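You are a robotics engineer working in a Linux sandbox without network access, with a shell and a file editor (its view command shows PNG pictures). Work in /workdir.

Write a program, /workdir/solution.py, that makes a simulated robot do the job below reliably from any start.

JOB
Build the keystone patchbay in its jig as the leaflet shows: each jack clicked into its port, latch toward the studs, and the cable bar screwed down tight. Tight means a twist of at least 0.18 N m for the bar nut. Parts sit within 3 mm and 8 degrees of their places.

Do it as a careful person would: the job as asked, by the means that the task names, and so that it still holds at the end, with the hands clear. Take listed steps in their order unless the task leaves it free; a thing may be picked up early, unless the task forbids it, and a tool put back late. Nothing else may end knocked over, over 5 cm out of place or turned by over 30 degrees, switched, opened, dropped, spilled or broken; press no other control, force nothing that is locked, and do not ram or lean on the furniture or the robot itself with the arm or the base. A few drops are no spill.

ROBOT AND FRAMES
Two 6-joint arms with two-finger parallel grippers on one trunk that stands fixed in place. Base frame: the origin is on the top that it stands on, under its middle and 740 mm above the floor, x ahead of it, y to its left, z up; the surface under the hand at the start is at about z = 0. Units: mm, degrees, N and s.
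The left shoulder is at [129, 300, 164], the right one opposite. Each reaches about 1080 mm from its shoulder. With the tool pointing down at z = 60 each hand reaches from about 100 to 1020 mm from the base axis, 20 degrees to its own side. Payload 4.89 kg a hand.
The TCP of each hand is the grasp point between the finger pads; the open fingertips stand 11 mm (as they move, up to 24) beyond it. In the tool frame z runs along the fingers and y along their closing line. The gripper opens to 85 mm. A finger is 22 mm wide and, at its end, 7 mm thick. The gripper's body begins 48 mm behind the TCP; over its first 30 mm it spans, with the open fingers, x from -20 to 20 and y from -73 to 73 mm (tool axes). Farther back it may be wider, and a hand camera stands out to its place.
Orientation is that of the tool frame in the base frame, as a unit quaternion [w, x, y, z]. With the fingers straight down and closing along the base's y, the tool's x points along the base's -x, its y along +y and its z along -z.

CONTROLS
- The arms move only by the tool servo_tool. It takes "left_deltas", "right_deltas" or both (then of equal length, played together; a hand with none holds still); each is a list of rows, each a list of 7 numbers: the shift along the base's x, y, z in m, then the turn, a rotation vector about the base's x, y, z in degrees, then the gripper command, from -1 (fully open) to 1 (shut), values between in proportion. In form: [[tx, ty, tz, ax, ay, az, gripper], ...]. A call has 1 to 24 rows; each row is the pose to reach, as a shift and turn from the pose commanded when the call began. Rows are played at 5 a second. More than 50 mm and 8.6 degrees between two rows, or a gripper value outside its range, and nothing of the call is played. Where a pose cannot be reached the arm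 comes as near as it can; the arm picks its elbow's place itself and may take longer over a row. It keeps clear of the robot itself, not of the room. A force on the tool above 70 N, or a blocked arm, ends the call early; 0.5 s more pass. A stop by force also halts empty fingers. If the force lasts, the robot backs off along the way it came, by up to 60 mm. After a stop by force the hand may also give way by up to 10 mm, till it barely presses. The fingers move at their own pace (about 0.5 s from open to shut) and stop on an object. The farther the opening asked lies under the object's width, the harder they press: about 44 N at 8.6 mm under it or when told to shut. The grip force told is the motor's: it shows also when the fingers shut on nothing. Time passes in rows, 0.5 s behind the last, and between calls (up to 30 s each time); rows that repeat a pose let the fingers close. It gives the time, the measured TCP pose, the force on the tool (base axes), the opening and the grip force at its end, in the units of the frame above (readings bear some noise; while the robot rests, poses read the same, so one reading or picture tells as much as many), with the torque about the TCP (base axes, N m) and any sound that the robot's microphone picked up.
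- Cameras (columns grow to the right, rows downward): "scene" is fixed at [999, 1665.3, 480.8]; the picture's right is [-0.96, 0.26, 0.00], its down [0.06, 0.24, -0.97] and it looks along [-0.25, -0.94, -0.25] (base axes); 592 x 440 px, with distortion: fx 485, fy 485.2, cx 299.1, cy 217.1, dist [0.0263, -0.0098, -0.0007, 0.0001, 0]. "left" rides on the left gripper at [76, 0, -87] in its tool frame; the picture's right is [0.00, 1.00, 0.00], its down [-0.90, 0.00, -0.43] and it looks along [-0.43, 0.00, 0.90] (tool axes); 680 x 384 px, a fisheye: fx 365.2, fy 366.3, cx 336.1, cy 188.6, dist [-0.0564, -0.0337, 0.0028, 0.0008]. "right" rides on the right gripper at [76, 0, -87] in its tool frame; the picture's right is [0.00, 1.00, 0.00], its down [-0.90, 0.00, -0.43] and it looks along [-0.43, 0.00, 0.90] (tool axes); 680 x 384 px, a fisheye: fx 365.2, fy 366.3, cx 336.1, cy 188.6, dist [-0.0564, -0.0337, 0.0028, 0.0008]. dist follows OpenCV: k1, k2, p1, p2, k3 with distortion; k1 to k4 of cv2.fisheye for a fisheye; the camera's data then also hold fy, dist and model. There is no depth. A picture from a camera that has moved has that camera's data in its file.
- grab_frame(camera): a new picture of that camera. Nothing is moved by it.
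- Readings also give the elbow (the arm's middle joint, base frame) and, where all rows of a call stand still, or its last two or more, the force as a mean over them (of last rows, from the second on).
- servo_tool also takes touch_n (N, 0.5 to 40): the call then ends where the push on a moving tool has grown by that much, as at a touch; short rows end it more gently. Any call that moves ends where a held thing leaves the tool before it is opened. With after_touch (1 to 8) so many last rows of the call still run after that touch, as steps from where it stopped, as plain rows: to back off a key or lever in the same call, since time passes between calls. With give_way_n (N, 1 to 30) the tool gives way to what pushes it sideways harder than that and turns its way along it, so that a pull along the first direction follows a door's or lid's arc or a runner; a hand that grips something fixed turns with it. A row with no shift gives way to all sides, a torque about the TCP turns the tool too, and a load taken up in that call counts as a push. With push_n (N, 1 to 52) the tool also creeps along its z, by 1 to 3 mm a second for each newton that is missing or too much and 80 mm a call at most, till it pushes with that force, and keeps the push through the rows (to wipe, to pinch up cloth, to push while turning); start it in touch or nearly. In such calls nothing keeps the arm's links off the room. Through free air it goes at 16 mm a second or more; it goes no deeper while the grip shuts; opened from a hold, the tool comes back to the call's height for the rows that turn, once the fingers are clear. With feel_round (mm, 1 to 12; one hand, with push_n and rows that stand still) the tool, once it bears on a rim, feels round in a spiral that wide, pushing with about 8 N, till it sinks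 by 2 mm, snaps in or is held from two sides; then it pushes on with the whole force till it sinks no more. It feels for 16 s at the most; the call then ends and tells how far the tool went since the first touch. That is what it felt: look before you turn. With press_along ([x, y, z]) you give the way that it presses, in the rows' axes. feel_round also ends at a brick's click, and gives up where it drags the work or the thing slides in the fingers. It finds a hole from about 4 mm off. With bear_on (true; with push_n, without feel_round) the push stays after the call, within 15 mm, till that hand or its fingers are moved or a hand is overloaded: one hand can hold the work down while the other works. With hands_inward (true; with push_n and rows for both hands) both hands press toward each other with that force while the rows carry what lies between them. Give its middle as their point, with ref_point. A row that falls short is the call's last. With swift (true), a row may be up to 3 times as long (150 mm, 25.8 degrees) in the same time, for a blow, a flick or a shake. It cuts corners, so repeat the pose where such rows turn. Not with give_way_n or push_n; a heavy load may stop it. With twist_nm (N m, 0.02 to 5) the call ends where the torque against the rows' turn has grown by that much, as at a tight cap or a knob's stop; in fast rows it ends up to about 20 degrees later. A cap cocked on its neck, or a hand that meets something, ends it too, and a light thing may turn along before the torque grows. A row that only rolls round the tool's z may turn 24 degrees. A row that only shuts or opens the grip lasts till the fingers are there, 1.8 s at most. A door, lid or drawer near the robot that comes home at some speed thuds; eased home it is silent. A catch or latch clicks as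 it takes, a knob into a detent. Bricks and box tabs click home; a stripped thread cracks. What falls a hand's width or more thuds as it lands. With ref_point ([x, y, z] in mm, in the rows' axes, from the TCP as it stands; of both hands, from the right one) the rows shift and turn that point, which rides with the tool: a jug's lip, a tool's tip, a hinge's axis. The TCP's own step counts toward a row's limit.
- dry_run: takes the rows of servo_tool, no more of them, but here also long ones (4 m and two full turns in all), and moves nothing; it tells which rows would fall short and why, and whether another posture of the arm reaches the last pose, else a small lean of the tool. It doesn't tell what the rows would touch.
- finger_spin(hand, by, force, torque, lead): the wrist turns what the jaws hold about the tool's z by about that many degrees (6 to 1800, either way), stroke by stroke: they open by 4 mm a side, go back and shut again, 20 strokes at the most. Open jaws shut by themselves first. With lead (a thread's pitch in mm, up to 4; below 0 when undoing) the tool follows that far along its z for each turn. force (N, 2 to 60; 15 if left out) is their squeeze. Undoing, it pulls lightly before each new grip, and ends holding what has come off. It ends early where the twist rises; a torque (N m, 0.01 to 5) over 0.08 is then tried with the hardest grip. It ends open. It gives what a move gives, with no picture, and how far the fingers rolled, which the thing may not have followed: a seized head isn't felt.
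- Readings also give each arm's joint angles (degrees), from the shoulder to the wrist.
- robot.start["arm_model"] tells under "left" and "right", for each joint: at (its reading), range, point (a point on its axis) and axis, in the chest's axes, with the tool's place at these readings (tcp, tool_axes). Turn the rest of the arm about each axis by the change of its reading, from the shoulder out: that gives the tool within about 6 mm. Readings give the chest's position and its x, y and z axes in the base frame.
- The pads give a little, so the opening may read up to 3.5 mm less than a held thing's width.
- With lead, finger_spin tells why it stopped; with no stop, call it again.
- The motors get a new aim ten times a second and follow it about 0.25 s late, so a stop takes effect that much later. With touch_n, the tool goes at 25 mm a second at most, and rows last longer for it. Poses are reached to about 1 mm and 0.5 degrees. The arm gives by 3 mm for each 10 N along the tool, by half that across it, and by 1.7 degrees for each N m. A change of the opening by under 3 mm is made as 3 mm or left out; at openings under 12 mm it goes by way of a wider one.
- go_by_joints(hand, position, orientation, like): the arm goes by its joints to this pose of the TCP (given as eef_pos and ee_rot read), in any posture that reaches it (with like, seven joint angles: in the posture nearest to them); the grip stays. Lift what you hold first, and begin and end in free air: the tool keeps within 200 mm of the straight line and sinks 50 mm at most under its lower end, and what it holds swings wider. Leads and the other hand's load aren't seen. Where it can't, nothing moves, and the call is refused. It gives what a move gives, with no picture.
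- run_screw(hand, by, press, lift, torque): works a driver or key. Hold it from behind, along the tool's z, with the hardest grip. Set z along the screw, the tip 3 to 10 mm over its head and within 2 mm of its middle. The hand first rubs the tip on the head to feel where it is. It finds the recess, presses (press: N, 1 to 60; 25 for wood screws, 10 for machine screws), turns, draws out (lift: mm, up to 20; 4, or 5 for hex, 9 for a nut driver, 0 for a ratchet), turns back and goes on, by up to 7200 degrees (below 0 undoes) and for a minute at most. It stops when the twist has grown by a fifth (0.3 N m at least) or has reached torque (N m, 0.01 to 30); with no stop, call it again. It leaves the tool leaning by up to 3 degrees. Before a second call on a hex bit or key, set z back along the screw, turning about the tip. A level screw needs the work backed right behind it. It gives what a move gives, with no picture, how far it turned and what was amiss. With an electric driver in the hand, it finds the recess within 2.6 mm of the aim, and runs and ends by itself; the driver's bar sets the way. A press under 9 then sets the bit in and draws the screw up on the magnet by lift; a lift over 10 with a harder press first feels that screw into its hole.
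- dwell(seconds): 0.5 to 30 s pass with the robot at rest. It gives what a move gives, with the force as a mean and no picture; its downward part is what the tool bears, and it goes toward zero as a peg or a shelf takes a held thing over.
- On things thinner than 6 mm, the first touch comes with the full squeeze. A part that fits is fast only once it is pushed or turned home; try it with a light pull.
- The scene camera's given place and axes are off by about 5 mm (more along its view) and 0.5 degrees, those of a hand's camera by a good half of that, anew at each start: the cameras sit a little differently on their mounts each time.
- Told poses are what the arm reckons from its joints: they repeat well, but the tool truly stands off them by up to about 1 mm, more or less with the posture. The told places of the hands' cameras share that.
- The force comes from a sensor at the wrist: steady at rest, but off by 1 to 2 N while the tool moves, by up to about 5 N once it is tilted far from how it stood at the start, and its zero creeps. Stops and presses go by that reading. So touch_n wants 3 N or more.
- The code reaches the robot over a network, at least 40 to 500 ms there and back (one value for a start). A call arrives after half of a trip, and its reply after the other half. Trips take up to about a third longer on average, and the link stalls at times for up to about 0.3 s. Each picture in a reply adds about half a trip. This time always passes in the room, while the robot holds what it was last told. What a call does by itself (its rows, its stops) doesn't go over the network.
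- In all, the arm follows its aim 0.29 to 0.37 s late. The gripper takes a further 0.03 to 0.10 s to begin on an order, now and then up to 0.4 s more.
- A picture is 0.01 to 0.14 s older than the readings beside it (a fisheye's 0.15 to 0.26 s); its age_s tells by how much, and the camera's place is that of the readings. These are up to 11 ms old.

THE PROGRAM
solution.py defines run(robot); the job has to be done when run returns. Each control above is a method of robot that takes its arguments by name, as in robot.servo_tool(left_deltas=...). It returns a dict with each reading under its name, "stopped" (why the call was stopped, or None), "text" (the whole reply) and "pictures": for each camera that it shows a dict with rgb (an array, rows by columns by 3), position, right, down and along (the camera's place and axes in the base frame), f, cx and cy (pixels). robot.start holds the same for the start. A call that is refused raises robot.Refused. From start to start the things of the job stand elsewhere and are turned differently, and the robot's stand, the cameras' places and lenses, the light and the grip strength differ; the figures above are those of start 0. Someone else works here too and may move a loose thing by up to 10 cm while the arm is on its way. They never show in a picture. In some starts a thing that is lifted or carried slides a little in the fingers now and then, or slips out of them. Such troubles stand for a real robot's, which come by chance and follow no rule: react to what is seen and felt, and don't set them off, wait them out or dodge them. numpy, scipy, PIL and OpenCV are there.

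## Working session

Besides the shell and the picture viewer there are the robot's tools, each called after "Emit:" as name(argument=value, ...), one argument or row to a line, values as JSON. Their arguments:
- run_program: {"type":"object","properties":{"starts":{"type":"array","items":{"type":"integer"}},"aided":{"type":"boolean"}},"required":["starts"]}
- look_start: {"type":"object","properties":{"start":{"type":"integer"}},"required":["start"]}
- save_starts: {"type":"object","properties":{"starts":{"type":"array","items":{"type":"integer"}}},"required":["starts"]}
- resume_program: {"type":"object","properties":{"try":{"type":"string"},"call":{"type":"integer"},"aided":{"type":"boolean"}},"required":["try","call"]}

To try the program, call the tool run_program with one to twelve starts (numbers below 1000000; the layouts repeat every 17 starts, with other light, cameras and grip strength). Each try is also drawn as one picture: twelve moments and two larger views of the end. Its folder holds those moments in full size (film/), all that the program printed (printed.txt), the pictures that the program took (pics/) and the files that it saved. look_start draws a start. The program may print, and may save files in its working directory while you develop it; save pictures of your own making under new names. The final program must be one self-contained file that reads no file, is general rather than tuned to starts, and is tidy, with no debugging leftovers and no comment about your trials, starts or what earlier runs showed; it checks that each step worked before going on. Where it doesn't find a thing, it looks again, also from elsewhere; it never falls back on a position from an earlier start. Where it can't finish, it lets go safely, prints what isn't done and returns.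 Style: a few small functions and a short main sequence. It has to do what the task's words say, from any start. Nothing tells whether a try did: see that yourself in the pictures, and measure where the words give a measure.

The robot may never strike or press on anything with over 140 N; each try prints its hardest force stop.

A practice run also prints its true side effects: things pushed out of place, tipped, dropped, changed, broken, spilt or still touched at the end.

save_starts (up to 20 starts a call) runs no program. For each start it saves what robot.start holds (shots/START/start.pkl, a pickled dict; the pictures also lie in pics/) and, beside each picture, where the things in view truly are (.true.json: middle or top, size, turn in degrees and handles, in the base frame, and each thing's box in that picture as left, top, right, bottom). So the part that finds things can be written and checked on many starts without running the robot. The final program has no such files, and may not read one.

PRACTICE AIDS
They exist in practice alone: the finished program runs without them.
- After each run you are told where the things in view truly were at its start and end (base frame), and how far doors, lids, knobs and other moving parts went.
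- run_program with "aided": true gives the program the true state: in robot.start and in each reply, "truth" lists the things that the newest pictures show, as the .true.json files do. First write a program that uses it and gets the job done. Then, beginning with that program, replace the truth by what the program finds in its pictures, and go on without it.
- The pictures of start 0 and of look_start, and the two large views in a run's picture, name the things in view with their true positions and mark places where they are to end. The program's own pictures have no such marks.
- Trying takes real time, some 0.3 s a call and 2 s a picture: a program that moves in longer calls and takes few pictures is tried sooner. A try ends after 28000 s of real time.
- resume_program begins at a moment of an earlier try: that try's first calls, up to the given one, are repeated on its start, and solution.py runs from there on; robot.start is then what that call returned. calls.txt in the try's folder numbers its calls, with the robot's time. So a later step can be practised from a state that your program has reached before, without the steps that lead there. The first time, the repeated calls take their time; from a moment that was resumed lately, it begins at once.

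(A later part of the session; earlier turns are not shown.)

```bash
cd /workdir; cat src/d_*.py src/e_*.py
```

```text
# ---------------------------------------------------------------- clearances

class Trouble(Exception):
    """A step did not go as planned."""


@functools.lru_cache(None)
def hand_balls(gap):
    """Balls (x, y, z, radius in the tool frame) that cover the fingers, the gripper and its camera."""
    tip, half = fingertip(gap), gap / 2
    knuckle, crank = np.array([half + 25, tip - 45]), np.array([57 + gap / 14, -62 - gap / 4])
    finger = [(x, half + 3.5, tip - 3, 3.5) for x in (-8, -3, 3, 8)]
    finger += [(x, half + 6.5, tip - back, 6.5) for x in (-5, 5) for back in (12, 20, 28, 36)]
    finger += [(x, *(knuckle + (crank - knuckle) * t), 9) for x in (-5, 5) for t in (0, 1 / 3, 2 / 3, 1)]
    finger += [(x, y, z, 10) for x in (-10, 10) for y, z in ((half + 10, tip - 47), (half / 2 + 14, -55))]
    body = [(0, y, z, 22) for y in (-20, 20) for z in (-70, -88)] + [(0, 0, z, 42) for z in (-115, -138, -160)]
    camera = [(-42, 0, -92, 17), (-42, 0, -110, 17), (55, 0, -112, 14), (81, 0, -97, 22)]
    return np.vstack([finger, np.multiply(finger, (1, -1, 1, 1)), body, camera])


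def placed(balls, pose):
    return np.c_[carry(pose, balls[:, :3]), balls[:, 3]]


def rod_balls(rods):
    """Balls that stand in for rods, each given as two ends and a radius."""
    a, b, radius = (np.array(column) for column in zip(*rods))
    counts = (np.linalg.norm(b - a, axis=1) / radius).astype(int) + 2
    along = np.concatenate([np.arange(count) / (count - 1) for count in counts])[:, None]
    return np.c_[a.repeat(counts, 0) + along * (b - a).repeat(counts, 0), radius.repeat(counts)]


def rod_distance(balls, rods):
    """The least gap between any ball and any rod."""
    a, b, radius = (np.array(column) for column in zip(*rods))
    offset, span = balls.T[:3, None] - a.T[..., None], (b - a).T[..., None]
    along = np.clip(sum(offset * span) / sum(span * span), 0, 1)
    return (np.sqrt(sum((offset - along * span) ** 2)) - radius[:, None] - balls[:, 3]).min()


class Room:
    """Boxes to keep clear of, each given as a pose and two opposite corners."""

    def __init__(self, boxes):
        boxes = [(inverse(pose @ shift(*np.mean(corners, 0))), np.ptp(corners, axis=0) / 2)
                 for pose, corners in boxes]
        self.into, self.half = (np.array(column) for column in zip(*boxes))

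    def clearance(self, balls):
        """The least gap between any ball and any box."""
        x, y, z = (np.abs(self.into[:, axis, :3] @ balls.T[:3] + self.into[:, axis, 3:]) - self.half[:, axis, None]
                   for axis in range(3))
        outside = np.sqrt(sum(np.maximum(beyond, 0) ** 2 for beyond in (x, y, z)))
        return (outside + np.minimum(np.maximum(np.maximum(x, y), z), 0) - balls[:, 3]).min()


# ---------------------------------------------------------------- arms

UPPER_ARM, FOREARM, WRIST_SIDE, WRIST_LINK, TOOL_LENGTH = 425, 392, 134, 100, 242
TRUNK = [(np.array([0, 0, 0]), np.array([0, 0, 90]), 55), (np.array([0, 0, 90]), np.array([-110, 0, 850]), 28)]
SELF_MARGIN, LINK_MARGIN = 28, 35


def line(start, goal, pace=40.0):
    """Poses on the straight way to a goal, at most pace mm apart."""
    step = step_between(start, goal)
    count = int(max(np.linalg.norm(step[:3]) / pace, np.linalg.norm(step[3:]) / 7)) + 1
    return [nudged(start, step * (i + 1) / count) for i in range(count)]


def pointing(point, yaw, lean=0.0):
    """A tool pose at a point: fingers down, camera on the side opposite yaw, leaning to that side."""
    return shift(*point) @ turn(Z, yaw) @ turn(Y, 180 - lean)


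class Arm:
    """One arm: its kinematics, its last readings and its moves."""

    def __init__(self, robot, name):
        self.robot, self.name, self.side = robot, name, 1 if name == "left" else -1
        model = robot.start["arm_model"][name]
        self.shoulder = np.add(robot.start["chest position"], model["point"][0])
        self.limits = np.delete(model["range"], 2, 0) + (2, -2)
        self.mount_error, self.wood = np.eye(4), None
        self.opening, self.part, self.grasp = 85.0, None, None
        self.read(robot.start)
        self.aim, self.tare = self.pose, self.force

    def read(self, reply):
        w, x, y, z = reply[self.name + "_ee_rot"]
        self.pose = frame(Rotation.from_quat([x, y, z, w]).as_matrix(), reply[self.name + "_eef_pos"])
        self.joints = np.delete(reply[self.name + "_joint angles"], 2)
        self.gap = reply[self.name + "_finger_gap"]
        self.force = np.array(reply[self.name + "_wrist_force"], float)
        self.reply = reply

    def held(self):
        """The pose of the part in the hand."""
        return self.pose @ inverse(self.grasp)

    def balls(self, gap):
        """Balls in the tool frame that cover the hand and what it holds."""
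        load = [placed(self.part.kind.balls(), inverse(self.grasp))] if self.part else []
        return np.vstack([hand_balls(round(gap)), *load])

    def solve(self, pose):
        """Joint angles for a tool pose, elbow up and wrist outward, or None."""
        along = pose[:3, 2]
        wrist = pose[:3, 3] - TOOL_LENGTH * along - self.shoulder
        radius = np.hypot(wrist[0], wrist[1])
        if radius < WRIST_SIDE + 5:
            return None
        swing = np.arctan2(wrist[1], wrist[0]) + self.side * np.arcsin(WRIST_SIDE / radius)
        out, left = np.array([np.cos(swing), np.sin(swing), 0]), np.array([-np.sin(swing), np.cos(swing), 0])
        link = unit(np.array([-along[2] * left[1], along[2] * left[0], along @ out]))
        reach, rise = (wrist - WRIST_LINK * link) @ np.array([out, Z]).T
        cosine = (reach ** 2 + rise ** 2 - UPPER_ARM ** 2 - FOREARM ** 2) / (2 * UPPER_ARM * FOREARM)
        if abs(cosine) > 1:
            return None
        elbow = np.arccos(cosine)
        lift = np.arctan2(reach, rise) - np.arctan2(FOREARM * np.sin(elbow), UPPER_ARM + FOREARM * cosine)
        joints = np.degrees([-self.side * swing, lift, elbow, lift + elbow + np.arctan2(link[2], link @ out),
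                             np.arccos(-self.side * along @ left),
                             np.arctan2(-self.side * link @ pose[:3, 1], -link @ pose[:3, 0])])
        fits = (joints > self.limits[:, 0]).all() and (joints < self.limits[:, 1]).all()
        return joints if fits and joints[2] > 15 and 20 < joints[4] < 160 else None

    def skeleton(self, joints):
        """The tool pose for these joint angles, and the links as rods (end, end, radius)."""
        swing, lift, elbow, pitch, yaw, roll = np.radians(joints)
        out = np.array([np.cos(swing), -self.side * np.sin(swing), 0])
        inward = self.side * np.array([out[1], -out[0], 0])
        bend = self.shoulder + UPPER_ARM * (np.sin(lift) * out + np.cos(lift) * Z)
        end = bend + FOREARM * (np.sin(lift + elbow) * out + np.cos(lift + elbow) * Z)
        dip = lift + elbow - pitch
        link, up = np.cos(dip) * out - np.sin(dip) * Z, np.sin(dip) * out + np.cos(dip) * Z
        along = np.cos(yaw) * inward - np.sin(yaw) * up
        knuckle = end + WRIST_SIDE * inward
        wrist = knuckle + WRIST_LINK * link
        across = self.side * (np.sin(yaw) * inward + np.cos(yaw) * up)
        axes = [self.side * np.sin(roll) * across - np.cos(roll) * link,
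                -self.side * np.sin(roll) * link - np.cos(roll) * across, along]
        rods = [(self.shoulder * (1, 1, 0), self.shoulder + 20 * Z, 64),
                (self.shoulder + 38 * inward, self.shoulder + 158 * inward, 56),
                (self.shoulder + 138 * inward, bend + 138 * inward, 50),
                (bend + 27 * inward, bend + 147 * inward, 57),
                (bend + 7 * inward, end + 7 * inward, 36),
                (end - 13 * inward, knuckle, 44),
                (knuckle - 10 * link, wrist + 10 * link, 44),
                (wrist - 20 * along, wrist + 80 * along, 44)]
        return frame(np.array(axes).T, wrist + TOOL_LENGTH * along), rods

    def clearances(self, joints, hand, room, other):
        """How far the arm with these hand balls stays from the robot (the other arm as rods) and from the room."""
        pose, rods = self.skeleton(joints)
        hand, wrist = placed(hand, pose), rod_balls(rods[5:])
        whole = np.vstack([hand, wrist, rod_balls(rods[2:5])])
        robot = min(rod_distance(hand, rods[:5]), rod_distance(wrist, rods[:3]), rod_distance(whole, other))
        robot = min(robot - SELF_MARGIN, rod_distance(whole, TRUNK))
        whole[len(hand):, 3] += LINK_MARGIN
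        return np.array([robot, room.clearance(whole)])

    def swing(self, start, goal):
        """Joint angles on the way from start to goal, close enough together to be rows."""
        count = 1
        while True:
            path = np.linspace(start, goal, count + 1)
            poses = [self.skeleton(joints)[0] for joints in path]
            excess = max(np.max(np.divide(apart(a, b), (42, 7.2))) for a, b in zip(poses, poses[1:]))
            if excess <= 1:
                return list(path[1:])
            count = int(count * excess) + 1

    def rows(self, poses):
        """The rows for these poses; their turns grow steadily, also past half a turn."""
        rows, last = [], np.zeros(3)
        for pose in poses:
            step = step_between(self.aim, pose)
            other_way = step[3:] * (1 - 360 / max(np.linalg.norm(step[3:]), 1e-6))
            last = min(step[3:], other_way, key=lambda spin: np.linalg.norm(spin - last))
            rows.append([*(step[:3] / 1000), *last, 1 - self.opening / 42.5])
        return rows

    def rehearse(self, poses):
        """Whether the robot finds all of these poses in reach, one after the other."""
        rows = self.rows(poses)
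        picks = np.linspace(0, len(rows) - 1, min(len(rows), 24)).round().astype(int)
        try:
            return "fall short" not in self.robot.dry_run(**{self.name + "_deltas": [rows[i] for i in picks]})["text"]
        except self.robot.Refused:
            return False

    def servo(self, poses, opening=None, **options):
        """One call through these tool poses; the reason if it was stopped."""
        self.opening = self.opening if opening is None else opening
        self.read(self.robot.servo_tool(**{self.name + "_deltas": self.rows(poses)}, **options))
        astray = self.reply["stopped"] or "push_n" in options or apart(self.pose, poses[-1])[0] > 15
        self.aim = self.pose if astray else poses[-1]
        return self.reply["stopped"]

    def follow(self, poses, opening=None):
        """Run through tool poses in free air."""
        for first in range(0, len(poses), 22):
            stretch = poses[first:first + 22]
            stopped = self.servo(stretch + stretch[-1:], opening)
            error = step_between(stretch[-1], self.pose)
            self.aim = nudged(stretch[-1], error * (0.25 if np.abs(error).max() < 1.5 else 1))
            if stopped or np.abs(error).max() > 5:
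                raise Trouble(f"the {self.name} arm did not get through: {stopped or 'it fell short'}")
        self.tare = self.force

    def move(self, goal, opening=None, pace=40.0):
        self.follow(line(self.aim, goal, pace), opening)

    def lower(self, goal, touch, slow=5.0, beyond=3.0, pace=1.3):
        """Go down to a pose, the last mm slowly, until the hand touches; how far above the pose it ends."""
        near = shift(z=slow) @ goal
        path = line(self.aim, near, 15) if self.aim[2, 3] > near[2, 3] + 2 else []
        path += line(path[-1] if path else self.aim, shift(z=-beyond) @ goal, pace)
        stopped = self.servo(path, touch_n=touch)
        if stopped and "as was asked" not in stopped:
            raise Trouble(f"the {self.name} arm was {stopped}")
        return self.pose[2, 3] - goal[2, 3]

    def push(self, newtons, **options):
        """Push down with a force, then take the load off again; whether something snapped."""
        self.servo([self.aim] * 6, push_n=newtons, **options)
        snapped = "snap" in self.reply["text"]
        for _ in range(5):
            if self.force[2] - self.tare[2] > 3:
                self.servo([shift(z=0.27 * (self.force[2] - self.tare[2])) @ self.aim] * 4)
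        self.aim = self.pose
        return snapped

    def grip(self, opening):
        self.servo([self.aim] * 3, opening)

    def rise(self, height):
        """Go straight up from where the hand has been in touch with things."""
        stopped = self.servo(line(self.aim, shift(z=height) @ self.aim, 20) + [shift(z=height) @ self.aim])
        self.aim, self.tare = self.pose, self.force
        if stopped:
            raise Trouble(f"the {self.name} arm was {stopped}")


# ---------------------------------------------------------------- getting about

PARKED = {"left": np.array([-160, -5, 98, 93, 90, -100.0]), "right": np.array([-35, -5, 98, 93, 90, 0.0])}
WIDE_BERTH = np.array([15, 25])
CLUTTER_TOP = 45.0
TABLE = (-3000, -3000, -100), (3000, 3000, 0)
BOARD = (-340, -100, 0), (340, 240, BOARD_TOP)
LEAFLET = shift(0, 240) @ turn(X, -35), ((-255, 0, 0), (255, 150, 335))
RESTS = [((x - 8, 109, 0), (x + 8, 151, REST_TOP)) for x in (-63, 63)]
FIXTURES = [((-127, -27, 0), (127, 27, PANEL_TOP)), *RESTS,
            *(((x - 12, y - 10, 0), (x + 12, y + 10, 14.3)) for x in (-121.5, 121.5) for y in (-23.5, 23.5)),
            *(((x - 3, y - 3, 0), (x + 3, y + 3, STUD_TOP)) for x, y in STUDS),
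            *(((x - 13, y - 14, 0), (x + 13, y + 14, 13)) for x in (-285, -215, 230, 290) for y in (-25, 45)),
            *(((x - 4, 126, 0), (x + 4, 134, 21)) for x in (-250, -190, 190, 255))]


def viewing(target, yaw, lean, distance):
    """The tool pose that puts a point in the middle of the hand's picture."""
    camera = pointing((0, 0, 0), yaw, lean) @ CAMERA_MOUNT
    return pointing(target - distance * camera[:3, 2] - camera[:3, 3], yaw, lean)


class Cell:
    """The two arms and what is known of the things around them. One arm works while the other is parked."""

    def __init__(self, robot):
        self.robot, self.panel, self.parts, self.shunned = robot, None, [], []
        self.arms = [Arm(robot, name) for name in PARKED]

    def room(self, without=None, floor=CLUTTER_TOP):
        """What to keep clear of, with the table raised or sunk to this floor."""
        boxes = [(shift(z=floor), TABLE)]
        if self.panel is not None:
            boxes += [(shift(z=min(floor, 0)) @ self.panel, BOARD), (self.panel @ LEAFLET[0], LEAFLET[1])]
            boxes += [(self.panel, corners) for corners in FIXTURES]
        return Room(boxes + [part.box() for part in self.parts if part is not without])

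    def idle_rods(self, arm):
        other = next(other for other in self.arms if other is not arm)
        return other.skeleton(PARKED[other.name])[1]

    def routes(self, arm, goal, hand):
        """Clear ways from where the arm is to these joint angles, the best first."""
        other = next(other for other in self.arms if other is not arm)
        around = hand, self.room(), other.skeleton(other.joints)[1]
        least = np.min([arm.clearances(joints, *around) - 3 for joints in (arm.joints, goal)] + [(5, 10)], axis=0)

        def ways_out(joints):
            low, high = (arm.solve(shift(z=rise) @ arm.skeleton(joints)[0]) for rise in (70, 190))
            hub = np.r_[joints[0], PARKED[arm.name][1:5], joints[5]]
            ways = [joints], [joints, low], [joints, high], [joints, hub], [joints, high, hub]
            return [[tuple(stop) for stop in way] for way in ways if all(stop is not None for stop in way)]

        @functools.lru_cache(None)
        def leg(start, end):
            path = arm.swing(start, end)
            margins = np.array([arm.clearances(joints, *around) for joints in path])
            cost = len(path) + np.maximum(WIDE_BERTH - margins, 0).sum() / 8
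            return path, cost if (margins >= least).all() else np.inf

        path, cost = leg(tuple(arm.joints), tuple(goal))
        if cost < len(path) + 2:
            yield path
        ways = [out + back[::-1] for out in ways_out(arm.joints) for back in ways_out(goal)]
        ways = [[leg(*ends) for ends in zip(way, way[1:])] for way in ways]
        for legs in sorted(ways, key=lambda legs: sum(cost for _, cost in legs))[:6]:
            if all(cost < np.inf for _, cost in legs):
                yield [joints for path, _ in legs for joints in path]

    def way(self, arm, goal, gap, then=()):
        """Tool poses on a clear way to these joint angles, which the robot can follow and go on from to some more."""
        for path in self.routes(arm, goal, arm.balls(gap)) if goal is not None else []:
            poses = [arm.skeleton(joints)[0] for joints in path]
            if arm.rehearse([*poses, *then]):
                return poses
        raise Trouble(f"the {arm.name} arm finds no clear way")

    def park(self, arm):
        if np.abs(arm.joints - PARKED[arm.name]).max() > 3:
            arm.follow(self.way(arm, PARKED[arm.name], arm.gap))

    def go(self, arm, pose, opening=None, then=()):
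        """Park the other arm, then take this one through free air to a tool pose."""
        self.park(next(other for other in self.arms if other is not arm))
        self.arms.sort(key=lambda other: other is not arm)
        arm.follow(self.way(arm, arm.solve(pose), max(arm.gap, opening or 0), then), opening)

    @contextlib.contextmanager
    def trying(self, arm, tool):
        """Remember a tool pose as one to avoid if what is done here ends in trouble."""
        self.shunned.append((arm, tool))
        yield
        self.shunned.pop()

    def shoot(self, arm):
        rods = TRUNK + [rod for each in self.arms for rod in each.skeleton(each.joints)[1][:6]]
        return Shot(self.robot.grab_frame(camera=arm.name)["pictures"][arm.name], arm, rods)

    def viewpoints(self, target, distance, arms, yaw, unlike):
        """Arms and tool poses with a free view of a point, the handiest and most unlike some shots first."""
        room, found = self.room(), []
        for arm, way, lean in itertools.product(arms, range(0, 360, 30), (0, -25, 18, -45)):
            pose = viewing(target, way, lean, distance)
            joints = arm.solve(pose)
            if joints is None:
                continue
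            idle = self.idle_rods(arm)
            margins = arm.clearances(joints, hand_balls(85), room, idle)
            eye = (pose @ CAMERA_MOUNT)[:3, 3]
            sight = rod_balls([(target + 50 * Z, eye, 25)])
            if min(*margins, rod_distance(sight, TRUNK + idle + arm.skeleton(joints)[1][:5])) > 0:
                cost = np.maximum(WIDE_BERTH - margins, 0).sum() * 4 + abs(lean) + 70 * arms.index(arm)
                cost += np.abs(joints - arm.joints).max() / 4 if yaw is None else abs((way - yaw + 180) % 360 - 180)
                for shot in unlike:
                    cost += 400 * max(0.7 - np.linalg.norm(unit(eye - target) - unit(shot.pose[:3, 3] - target)), 0)
                found.append((cost, arm, pose))
        return [choice[1:] for choice in sorted(found, key=lambda choice: choice[0])]

    def look(self, target, distance, arms=None, yaw=None, unlike=()):
        """A picture of a point from about this far, if possible with the hand turned to this yaw."""
        for farther in (0, 60, 140):
            for arm, pose in self.viewpoints(target, distance + farther, arms or list(self.arms), yaw, unlike)[:3]:
                with contextlib.suppress(Trouble):
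                    self.go(arm, pose, 85)
                    return self.shoot(arm)
        raise Trouble("no hand gets a view of that place")

    def two_looks(self, target, distance):
        first = self.look(target, distance)
        return [first, self.look(target, distance, unlike=[first])]
```

```bash
cd /workdir; cat src/f_*.py src/g_*.py
```

```text
# ---------------------------------------------------------------- finding the panel

ON_THE_FLAT = 30, 30, 1e-3, 1e-3, 1e-3, 30
MOUNT_PLAY = 3, 3, 3, 0.1, 0.1, 0.1


def plane(xs, ys, step, z=0.0):
    x, y = np.meshgrid(np.arange(*xs, step), np.arange(*ys, step))
    return np.stack([x, y, np.full(x.shape, z)], -1)


def spot_panel(shot):
    """How much something in a shot looks like the dark panel near the edge of its board, and its pose."""
    def shades(rgb):
        light = np.log(rgb + 8)
        return np.stack([light[..., 1], 2 * (light[..., 0] - light[..., 2])], -1).astype(np.float32)

    points = plane((-400, 1100), (-1100, 1100), 4, BOARD_TOP)
    rgb, seen = shot.top_view(points)
    view, found = shades(np.where(seen[..., None], rgb, rgb[seen].mean(0))), []
    for yaw in range(0, 360, 4):
        x, y, _ = np.moveaxis(carry(turn(Z, -yaw), plane((-160, 161), (-160, 161), 4)), -1, 0)
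        pattern = np.where((y > BOARD[0][1])[..., None], (200, 164, 115), (165, 170, 168))
        pattern[(abs(x) < 128) & (abs(y) < 28)] = 60
        _, match, _, (column, row) = cv2.minMaxLoc(cv2.matchTemplate(view, shades(pattern), cv2.TM_CCOEFF_NORMED))
        found.append((match, shift(*points[row + 40, column + 40, :2]) @ turn(Z, yaw)))
    return max(found, key=lambda choice: choice[0])


def panel_patches(cell, shot, scale, extra=()):
    scene = [([box(*np.ravel(BOARD, "F"))], cell.panel), *extra]
    patches = [Patch(shot, carry(cell.panel, (x, 0, PANEL_TOP)), (95, 90 + 10 / scale), scale, scene, cell.panel[:3, 0])
               for x in (-95, 0, 95)]
    return [patch for patch in patches if patch.inside.mean() > 0.4]


def find_panel(cell):
    """Look down on the table from high up until the panel is seen."""
    for bearing in (45, 0, -45, 90, -90):
        target = carry(turn(Z, bearing), (540, 0, 0))
        with contextlib.suppress(Trouble):
            arm = next(arm for arm in cell.arms if (arm.side > 0) == (bearing > 0))
            cell.go(arm, viewing(target, bearing, -25, 560))
            shot = cell.shoot(arm)
            match, pose = spot_panel(shot)
            if match > 0.55:
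                cell.panel = pose
                for scale in (0.3, 0.5):
                    cell.panel, _ = refine(PANEL, cell.panel, panel_patches(cell, shot, scale), holding(ON_THE_FLAT))
                return
    raise Trouble("the panel was not found")


def adjust_mount(cell, arm, shots, scale):
    """Make the panel's pose and the camera's seat on the hand agree with all of the shots; the misfit left."""
    for _ in range(12):
        normal, misfits = linalg.block_diag(holding(ON_THE_FLAT), holding(MOUNT_PLAY)), []
        pull = -normal @ np.r_[np.zeros(6), step_between(np.eye(4), arm.mount_error)]
        for shot in shots:
            axes, lever = shot.pose[:3, :3], cell.panel[:3, 3] - shot.pose[:3, 3]
            seeming = np.c_[np.eye(6), -np.kron(np.eye(2), axes)]
            seeming[:3, 9:] = np.radians(np.cross(lever, axes.T)).T
            for patch in panel_patches(cell, shot, scale):
                misfit, patch_normal, patch_pull = patch.compare(PANEL, cell.panel)
                normal, pull = normal + seeming.T @ patch_normal @ seeming, pull + seeming.T @ patch_pull
                misfits.append(misfit / patch.inside.mean())
        step = 1.3 * np.linalg.solve(normal, pull)
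        cell.panel, arm.mount_error = nudged(cell.panel, step[:6]), arm.mount_error @ nudged(np.eye(4), step[6:])
        if np.abs(step).max() < 0.06 / scale:
            break
    return np.mean(misfits)


def calibrate(cell, arm, shots):
    """Learn from views of the panel how an arm's camera sits and how the wooden board looks to it."""
    rough, results = cell.panel, []
    for coarsest in (0.25, 0.35, 0.5):
        cell.panel, arm.mount_error = rough, np.eye(4)
        misfits = [adjust_mount(cell, arm, shots, scale) for scale in (coarsest, 0.7, 1.4)]
        results.append((misfits[-1], cell.panel, arm.mount_error))
    _, cell.panel, arm.mount_error = min(results, key=lambda result: result[0])
    views = [shot.top_view(carry(cell.panel, plane((-330, 330), (-90, 230), 5, BOARD_TOP))) for shot in shots]
    arm.wood = np.median(np.vstack([rgb[seen] for rgb, seen in views]), axis=0)


def get_bearings(cell):
    """Find the panel, and set both hand cameras true by it."""
    for arm in cell.arms:
        arm.move(shift(z=370 - arm.pose[2, 3]) @ arm.pose)
    find_panel(cell)
    for arm in list(cell.arms):
        target, facing = carry(cell.panel, (-50 * arm.side, 0, PANEL_TOP)), heading(cell.panel[:, 0])
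        views = (0, 260), (90, 200), (180, 260), (270, 200)
        calibrate(cell, arm, [cell.look(target, distance, [arm], facing + yaw) for yaw, distance in views])


# ---------------------------------------------------------------- finding the parts

# Hue, its tolerance and the least saturation of each colour, in a picture balanced by the board's wood.
HUES = {"blue": (124, 35, 0.28), "green": (-127, 25, 0.35), "red": (-3, 17, 0.45),
        "orange": (-39, 14, 0.58), "yellow": (-79, 11, 0.58)}
KINDS = dict.fromkeys(["blue", "green", "red", "orange", "white"], JACK) | {"yellow": NUT, "steel": SPACER}
TABLE_TO_WOOD = np.array([0.88, 1.06, 1.42])
COLOUR_WEIGHT, LEANING_GAIN, LEAST_SHARE = 4.0, 300.0, 0.35
LOOKALIKES = [box(*np.ravel(corners, "F")) for corners in [((-124, -27, BOARD_TOP), (-100, -9, PANEL_TOP)), *RESTS]]


class Part:
    """A part of the kit: roughly placed until it has been examined, loose until it has been fitted."""

    def __init__(self, kind, colour, pose, score=0.0):
        self.kind, self.colour, self.pose, self.score = kind, colour, pose, score
        self.examined = self.flat = self.fitted = False

    def __str__(self):
        return f"{self.colour} {self.kind.name}"

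    def box(self):
        half = self.kind.half
        if not self.examined:
            half = half + (4, 4, 0) if self.kind is not JACK else np.array([20, 20, half[2]])
        return self.pose, (-half, half)

    def distance(self, other):
        """How far the middle of another part is from this one's box."""
        return Room([self.box()]).clearance(np.array([[*other.pose[:3, 3], 0]]))


def above(values, level, softness):
    return np.clip((values - level) / softness + 0.5, 0, 1).astype(np.float32)


def ground_level(cell, points):
    """The height of the panel, the board or the table under some points."""
    x, y, _ = np.moveaxis(carry(inverse(cell.panel), points), -1, 0)
    return np.max([top * ((x0 < x) & (x < x1) & (y0 < y) & (y < y1))
                   for (x0, y0, _), (x1, y1, top) in (BOARD, FIXTURES[0])], axis=0)


def evidence(cell, shot, points, known):
    """How much each of a level grid of points shows of each colour, and which are seen beside some known parts."""
    def tones(rgb):
        red, green, blue = np.moveaxis(np.log((rgb + 8.0) / (shot.arm.wood + 8)), -1, 0)
        return (red + green + blue) / 3, (red - green + 0.2) + 1j * (blue - green - 0.32)

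    rgb, seen = shot.top_view(points)
    light, tone = tones(rgb)
    ground = np.where((seen & (light > -0.65))[..., None], rgb, np.minimum(shot.arm.wood * TABLE_TO_WOOD, 255))
    window = 2 * int(32 / np.linalg.norm(points[0, 1, :2] - points[0, 0, :2])) + 1
    ground_light, ground_tone = tones(cv2.medianBlur(ground.astype(np.uint8), window))
    maps = {colour: above(np.abs(tone), least, 0.1)
            * above(tolerance, np.abs(np.angle(tone * np.exp(-1j * np.radians(hue)), deg=True)), 6)
            for colour, (hue, tolerance, least) in HUES.items()}
    eye = shot.pose[:3, 3]
    behind = eye + (points - eye) * (eye[2] - BOARD_TOP) / (eye[2] - points[..., 2:])
    on_board = ndimage.binary_erosion(ground_level(cell, behind) > 0, iterations=3, border_value=1)
    on_wood, contrast = above(np.abs(ground_tone), 0.25, 0.1), light - ground_light
    maps["pale"] = above(0.22, np.abs(tone), 0.1) * above(np.where(on_board, light, contrast), -0.45, 0.2)
    maps["white"] = maps["pale"] * above(contrast, 0.13 - 0.3 * on_wood, 0.1)
    maps["grey"] = np.where(on_board, maps["pale"], maps["white"])
    maps["dark"], maps["light"] = above(-contrast, 0.7, 0.3), contrast.astype(np.float32)
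    maps["odd"] = above(np.hypot(contrast, 1.5 * np.abs(tone - ground_tone)), 0.2, 0.2)
    for shape, pose in [(LOOKALIKES, cell.panel)] + [(part.kind.shape, part.pose) for part in known]:
        hit = cast(eye, unit(points - eye).reshape(-1, 3), shape, pose)[0].reshape(seen.shape) < np.inf
        seen &= ~ndimage.binary_dilation(hit, iterations=2)
    return maps, seen


def disc_mean(values, outer, inner=0.0):
    distance = np.hypot(*np.mgrid[-6:7, -6:7]) * 1.5
    weights = above(outer, distance, 1.5) * above(distance, inner - 1, 1.5)
    return cv2.filter2D(values, -1, weights / weights.sum())


def likeness(cell, shots, places):
    """For each colour: how much it looks as if such a part were at each place, and how well that is seen."""
    sums, weights = collections.defaultdict(float), collections.defaultdict(float)
    for shot, height in itertools.product(shots, (12, 34)):
        points, eye = places + height * Z, shot.pose[:3, 3]
        maps, seen = evidence(cell, shot, points, [part for part in cell.parts if part.fitted or part.kind is BAR])
        weight = disc_mean(seen.astype(np.float32), 7) ** 4 * (400 / np.linalg.norm(points - eye, axis=-1)) ** 4
        if height == 12:
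            scores = {colour: disc_mean(maps[colour], 8) for colour in [*HUES, "white"]}
            scores["grey"] = disc_mean(maps["grey"], 6)
        else:
            bore = disc_mean(maps["light"], 6.5, 5) - disc_mean(maps["light"], 2)
            scores = {"steel": np.clip(bore / 0.6, 0, 1) * disc_mean(maps["pale"], 6.5, 5)}
        for colour, score in scores.items():
            sums[colour], weights[colour] = sums[colour] + weight * score, weights[colour] + weight
    return {colour: sums[colour] / (weights[colour] + 0.15) for colour in sums}, weights


def spot_parts(cell, shots, wanted=None, least=0.55):
    """Put what the shots show in the place of the loose parts known there. Any grey thing may be a wanted pale part."""
    grid = plane((-540, 540), (-240, 345), 1.5)
    places = carry(cell.panel, grid)
    places[..., 2] = ground_level(cell, places)
    scores, weights = likeness(cell, shots, places)
    if wanted in ("white", "steel"):
        scores[wanted] = np.maximum(scores[wanted], 0.74 * scores["grey"] ** 0.6)
    possible = (grid[..., 1] < 245) | (np.abs(grid[..., 0]) > 265)
    for base in [np.zeros(3)] + [arm.shoulder for arm in cell.arms]:
        possible &= np.linalg.norm((places - base)[..., :2], axis=-1) > 82
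    cell.parts = [part for part in cell.parts if part.fitted or part.kind is BAR
                  or weights[part.colour].flat[np.linalg.norm(places - part.pose[:3, 3], axis=-1).argmin()] < 0.6]
    found = []
    for colour, kind in KINDS.items():
        blobs, count = ndimage.label(scores[colour] * possible > least)
        found += [Part(kind, colour, shift(*places[blob].mean(0) + kind.half[2] * Z), scores[colour][blob].max())
                  for blob in (blobs == number + 1 for number in range(count))]
    for part in sorted(found, key=lambda part: -part.score):
        if all(apart(part.pose, other.pose)[0] > 16 for other in cell.parts):
            cell.parts.append(part)


class Search:
    """The colours that some shots show around a point, to lay the shape of a part over."""

    def __init__(self, cell, part, shots, reach):
        self.kind, size = part.kind, np.linalg.norm(part.kind.half)
        self.step = max(1, size / 40)
        self.rim = int(reach / self.step) + 1
        half = (int((1.25 * size + 4) / self.step) + self.rim) * self.step
        self.points = plane((-half, half + 0.1), (-half, half + 0.1), self.step) + part.pose[:3, 3]
        self.views = []
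        names = part.colour if part.colour in HUES else "grey", "grey" if part.colour == "white" else "pale", "dark", "odd"
        alike = [other for other in cell.parts if other.fitted and part.kind is not BAR
                 and (other.colour == part.colour or part.kind is SPACER)]
        for shot in shots:
            maps, seen = evidence(cell, shot, self.points, alike)
            maps = np.stack([(maps[name] - 0.45) * seen for name in names], -1)
            self.views.append((shot.pose[:3, 3], maps.astype(np.float32), seen))

    def match(self, pose):
        """The pose shifted to where its paints fit best, how much speaks for it, and what share of the most."""
        core, patterns, score = self.points[self.rim:-self.rim, self.rim:-self.rim], [], 0.0
        for eye, maps, _ in self.views:
            depth, _, paint = cast(eye, unit(core - eye).reshape(-1, 3), self.kind.shape, pose)
            if self.kind is SPACER and self.kind.round(pose):
                paint[paint == BODY] = OTHER  # Standing steel mirrors the ground.
            covered = depth.reshape(core.shape[:2]) < np.inf
            pattern = np.eye(4)[paint.reshape(covered.shape)] * covered[..., None] * (1, 1, 2.5, 0.2)
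            patterns.append(0.55 * pattern.sum(-1))
            fringe = ndimage.binary_dilation(covered, iterations=4) & ~ndimage.binary_dilation(covered)
            pattern[..., BODY] -= 0.5 * (fringe - fringe.sum() / fringe.size)
            score = score + cv2.matchTemplate(maps, pattern.astype(np.float32), cv2.TM_CCORR)
        _, best, _, (column, row) = cv2.minMaxLoc(score)
        most = sum((pattern * np.maximum(seen[row:row + len(core), column:column + len(core)], 0.25)).sum()
                   for pattern, (_, _, seen) in zip(patterns, self.views))
        return shift((column - self.rim) * self.step, (row - self.rim) * self.step) @ pose, best, best / most


def part_patches(cell, part, pose, shots, scale):
    size = 2 * np.linalg.norm(part.kind.half) + 14
    scene = [([box(*np.ravel(BOARD, "F")), *PANEL], cell.panel)]
    scene += [(other.kind.shape, other.pose) for other in cell.parts if other.examined and other is not part]
    return [Patch(shot, pose[:3, 3], (size, size), scale * min(1, 130 / size), scene) for shot in shots]


def best_fit(cell, part, shots, search, guesses, give):
    """Refine some guesses of a part's pose as far as they may give; the least cost and the pose with it."""
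    def cost(fit):
        return fit[1] - COLOUR_WEIGHT * search.match(fit[0])[1]

    def refined(pose, patches):
        return refine(part.kind.shape, pose, patches, holding(give) + part.kind.sameness(pose))

    patches = part_patches(cell, part, guesses[0], shots, 1)
    rough, _ = min((refined(pose, patches) for pose in guesses), key=cost)
    fine = refined(rough, part_patches(cell, part, rough, shots, 2))
    return cost(fine) / len(shots), fine[0]


def supports(cell, part):
    """The heights of the things that a part may be lying on."""
    reach = part.kind.half.max() + 10
    levels = set(ground_level(cell, part.pose[:3, 3] + plane((-reach, reach + 1), (-reach, reach + 1), reach / 2)).flat)
    levels |= {round(other.pose[2, 3] + other.kind.half[2]) for other in cell.parts if other.fitted
               and other.distance(part) < reach}
    return sorted(levels | {REST_TOP} if part.kind is BAR else levels)


def examine(cell, part, shots):
    """Find just how a part lies from close shots of it; whether it is there at all."""
    kind, levels, guesses = part.kind, supports(cell, part), []
    search = Search(cell, part, shots, 120 if kind is BAR else 18)
    for level, rest in itertools.product(levels, kind.rests):
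        poses = kind.resting(rest, np.r_[part.pose[:2, 3], level], 4 if kind is BAR else 12)
        matches = [search.match(pose) for pose in poses]
        scores = np.array([score for _, score, _ in matches])
        guesses += itertools.compress(matches, scores == ndimage.maximum_filter1d(scores, 3, mode="wrap"))
    guesses = sorted((guess for guess in guesses if guess[2] > 0.2), key=lambda guess: -guess[1])[:8]
    if not guesses:
        return False
    flat_cost, flat = best_fit(cell, part, shots, search, [pose for pose, _, _ in guesses], ON_THE_FLAT)
    matches = [search.match(kind.lowered(frame(tilted[:3, :3], part.pose[:3, 3]), level))
               for pose, _, _ in guesses[:2 if kind is BAR else 8] for tilted in kind.tilted(pose) for level in levels]
    guesses = [flat] + [pose for pose, _, _ in sorted(matches, key=lambda guess: -guess[1])[:7]]
    free_cost, free = best_fit(cell, part, shots, search, guesses, (5, 5, 3, 8, 8, 8))
    pose = flat if free_cost > flat_cost - LEANING_GAIN else free
    if search.match(pose)[2] < LEAST_SHARE:
        return False
    part.pose, part.flat, part.examined = pose, pose is flat, True
    return True


def inspect(cell, part):
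    """Look closely at a part and at its neighbours, and forget those that are not there; whether the part is."""
    near = [other for other in cell.parts if not other.examined and other is not part and part.distance(other) < 50]
    part.examined = False
    with contextlib.suppress(Trouble):
        shots = cell.two_looks(part.pose[:3, 3], 300 if part.kind is BAR else 175)
        for each in [other for other in near if other.kind is not BAR] + [part]:
            examine(cell, each, shots)
    for other in [*near, part]:
        if not (other.examined or other.kind is BAR):
            cell.parts.remove(other)
    if part.examined:
        cell.parts = [other for other in cell.parts if other is part or other.fitted or part.distance(other) > 0]
    return part.examined


def survey(cell, wanted=None, attempt=0):
    """Look over the board and the table around it for the loose parts, in each attempt from other sides."""
    facing, shots = heading(cell.panel[:, 0]) + 45 * attempt, []
    for x, yaw in ((320, 90), (320, 270), (110, 270), (110, 90), (-110, 90), (-110, 270), (-320, 270), (-320, 90)):
        with contextlib.suppress(Trouble):
            shots.append(cell.look(carry(cell.panel, (x, 60, 16)), 380, yaw=facing + yaw))
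    spot_parts(cell, shots, wanted, 0.55 - 0.05 * attempt)


def locate(cell, seat):
    """A loose part for a seat, examined. Looks again, near its last place and then everywhere, if it is not there."""
    def promise(part):
        return 1000 * (min(part.score, 0.75) + np.isinf(part.score)) - apart(part.pose, cell.panel @ seat.pose)[0]

    parts = []
    for attempt in range(4):
        if attempt == 1 and parts:
            spot_parts(cell, cell.two_looks(parts[0].pose[:3, 3], 380), seat.colour)
        elif attempt:
            survey(cell, seat.colour, attempt)
        parts = [part for part in cell.parts if (part.kind, part.colour, part.fitted) == (seat.kind, seat.colour, False)]
        parts.sort(key=promise, reverse=True)
        for part in parts[:5 if attempt else 1]:
            if part in cell.parts and inspect(cell, part):
                return part
    raise Trouble(f"no {seat.colour} {seat.kind.name} was found")
```

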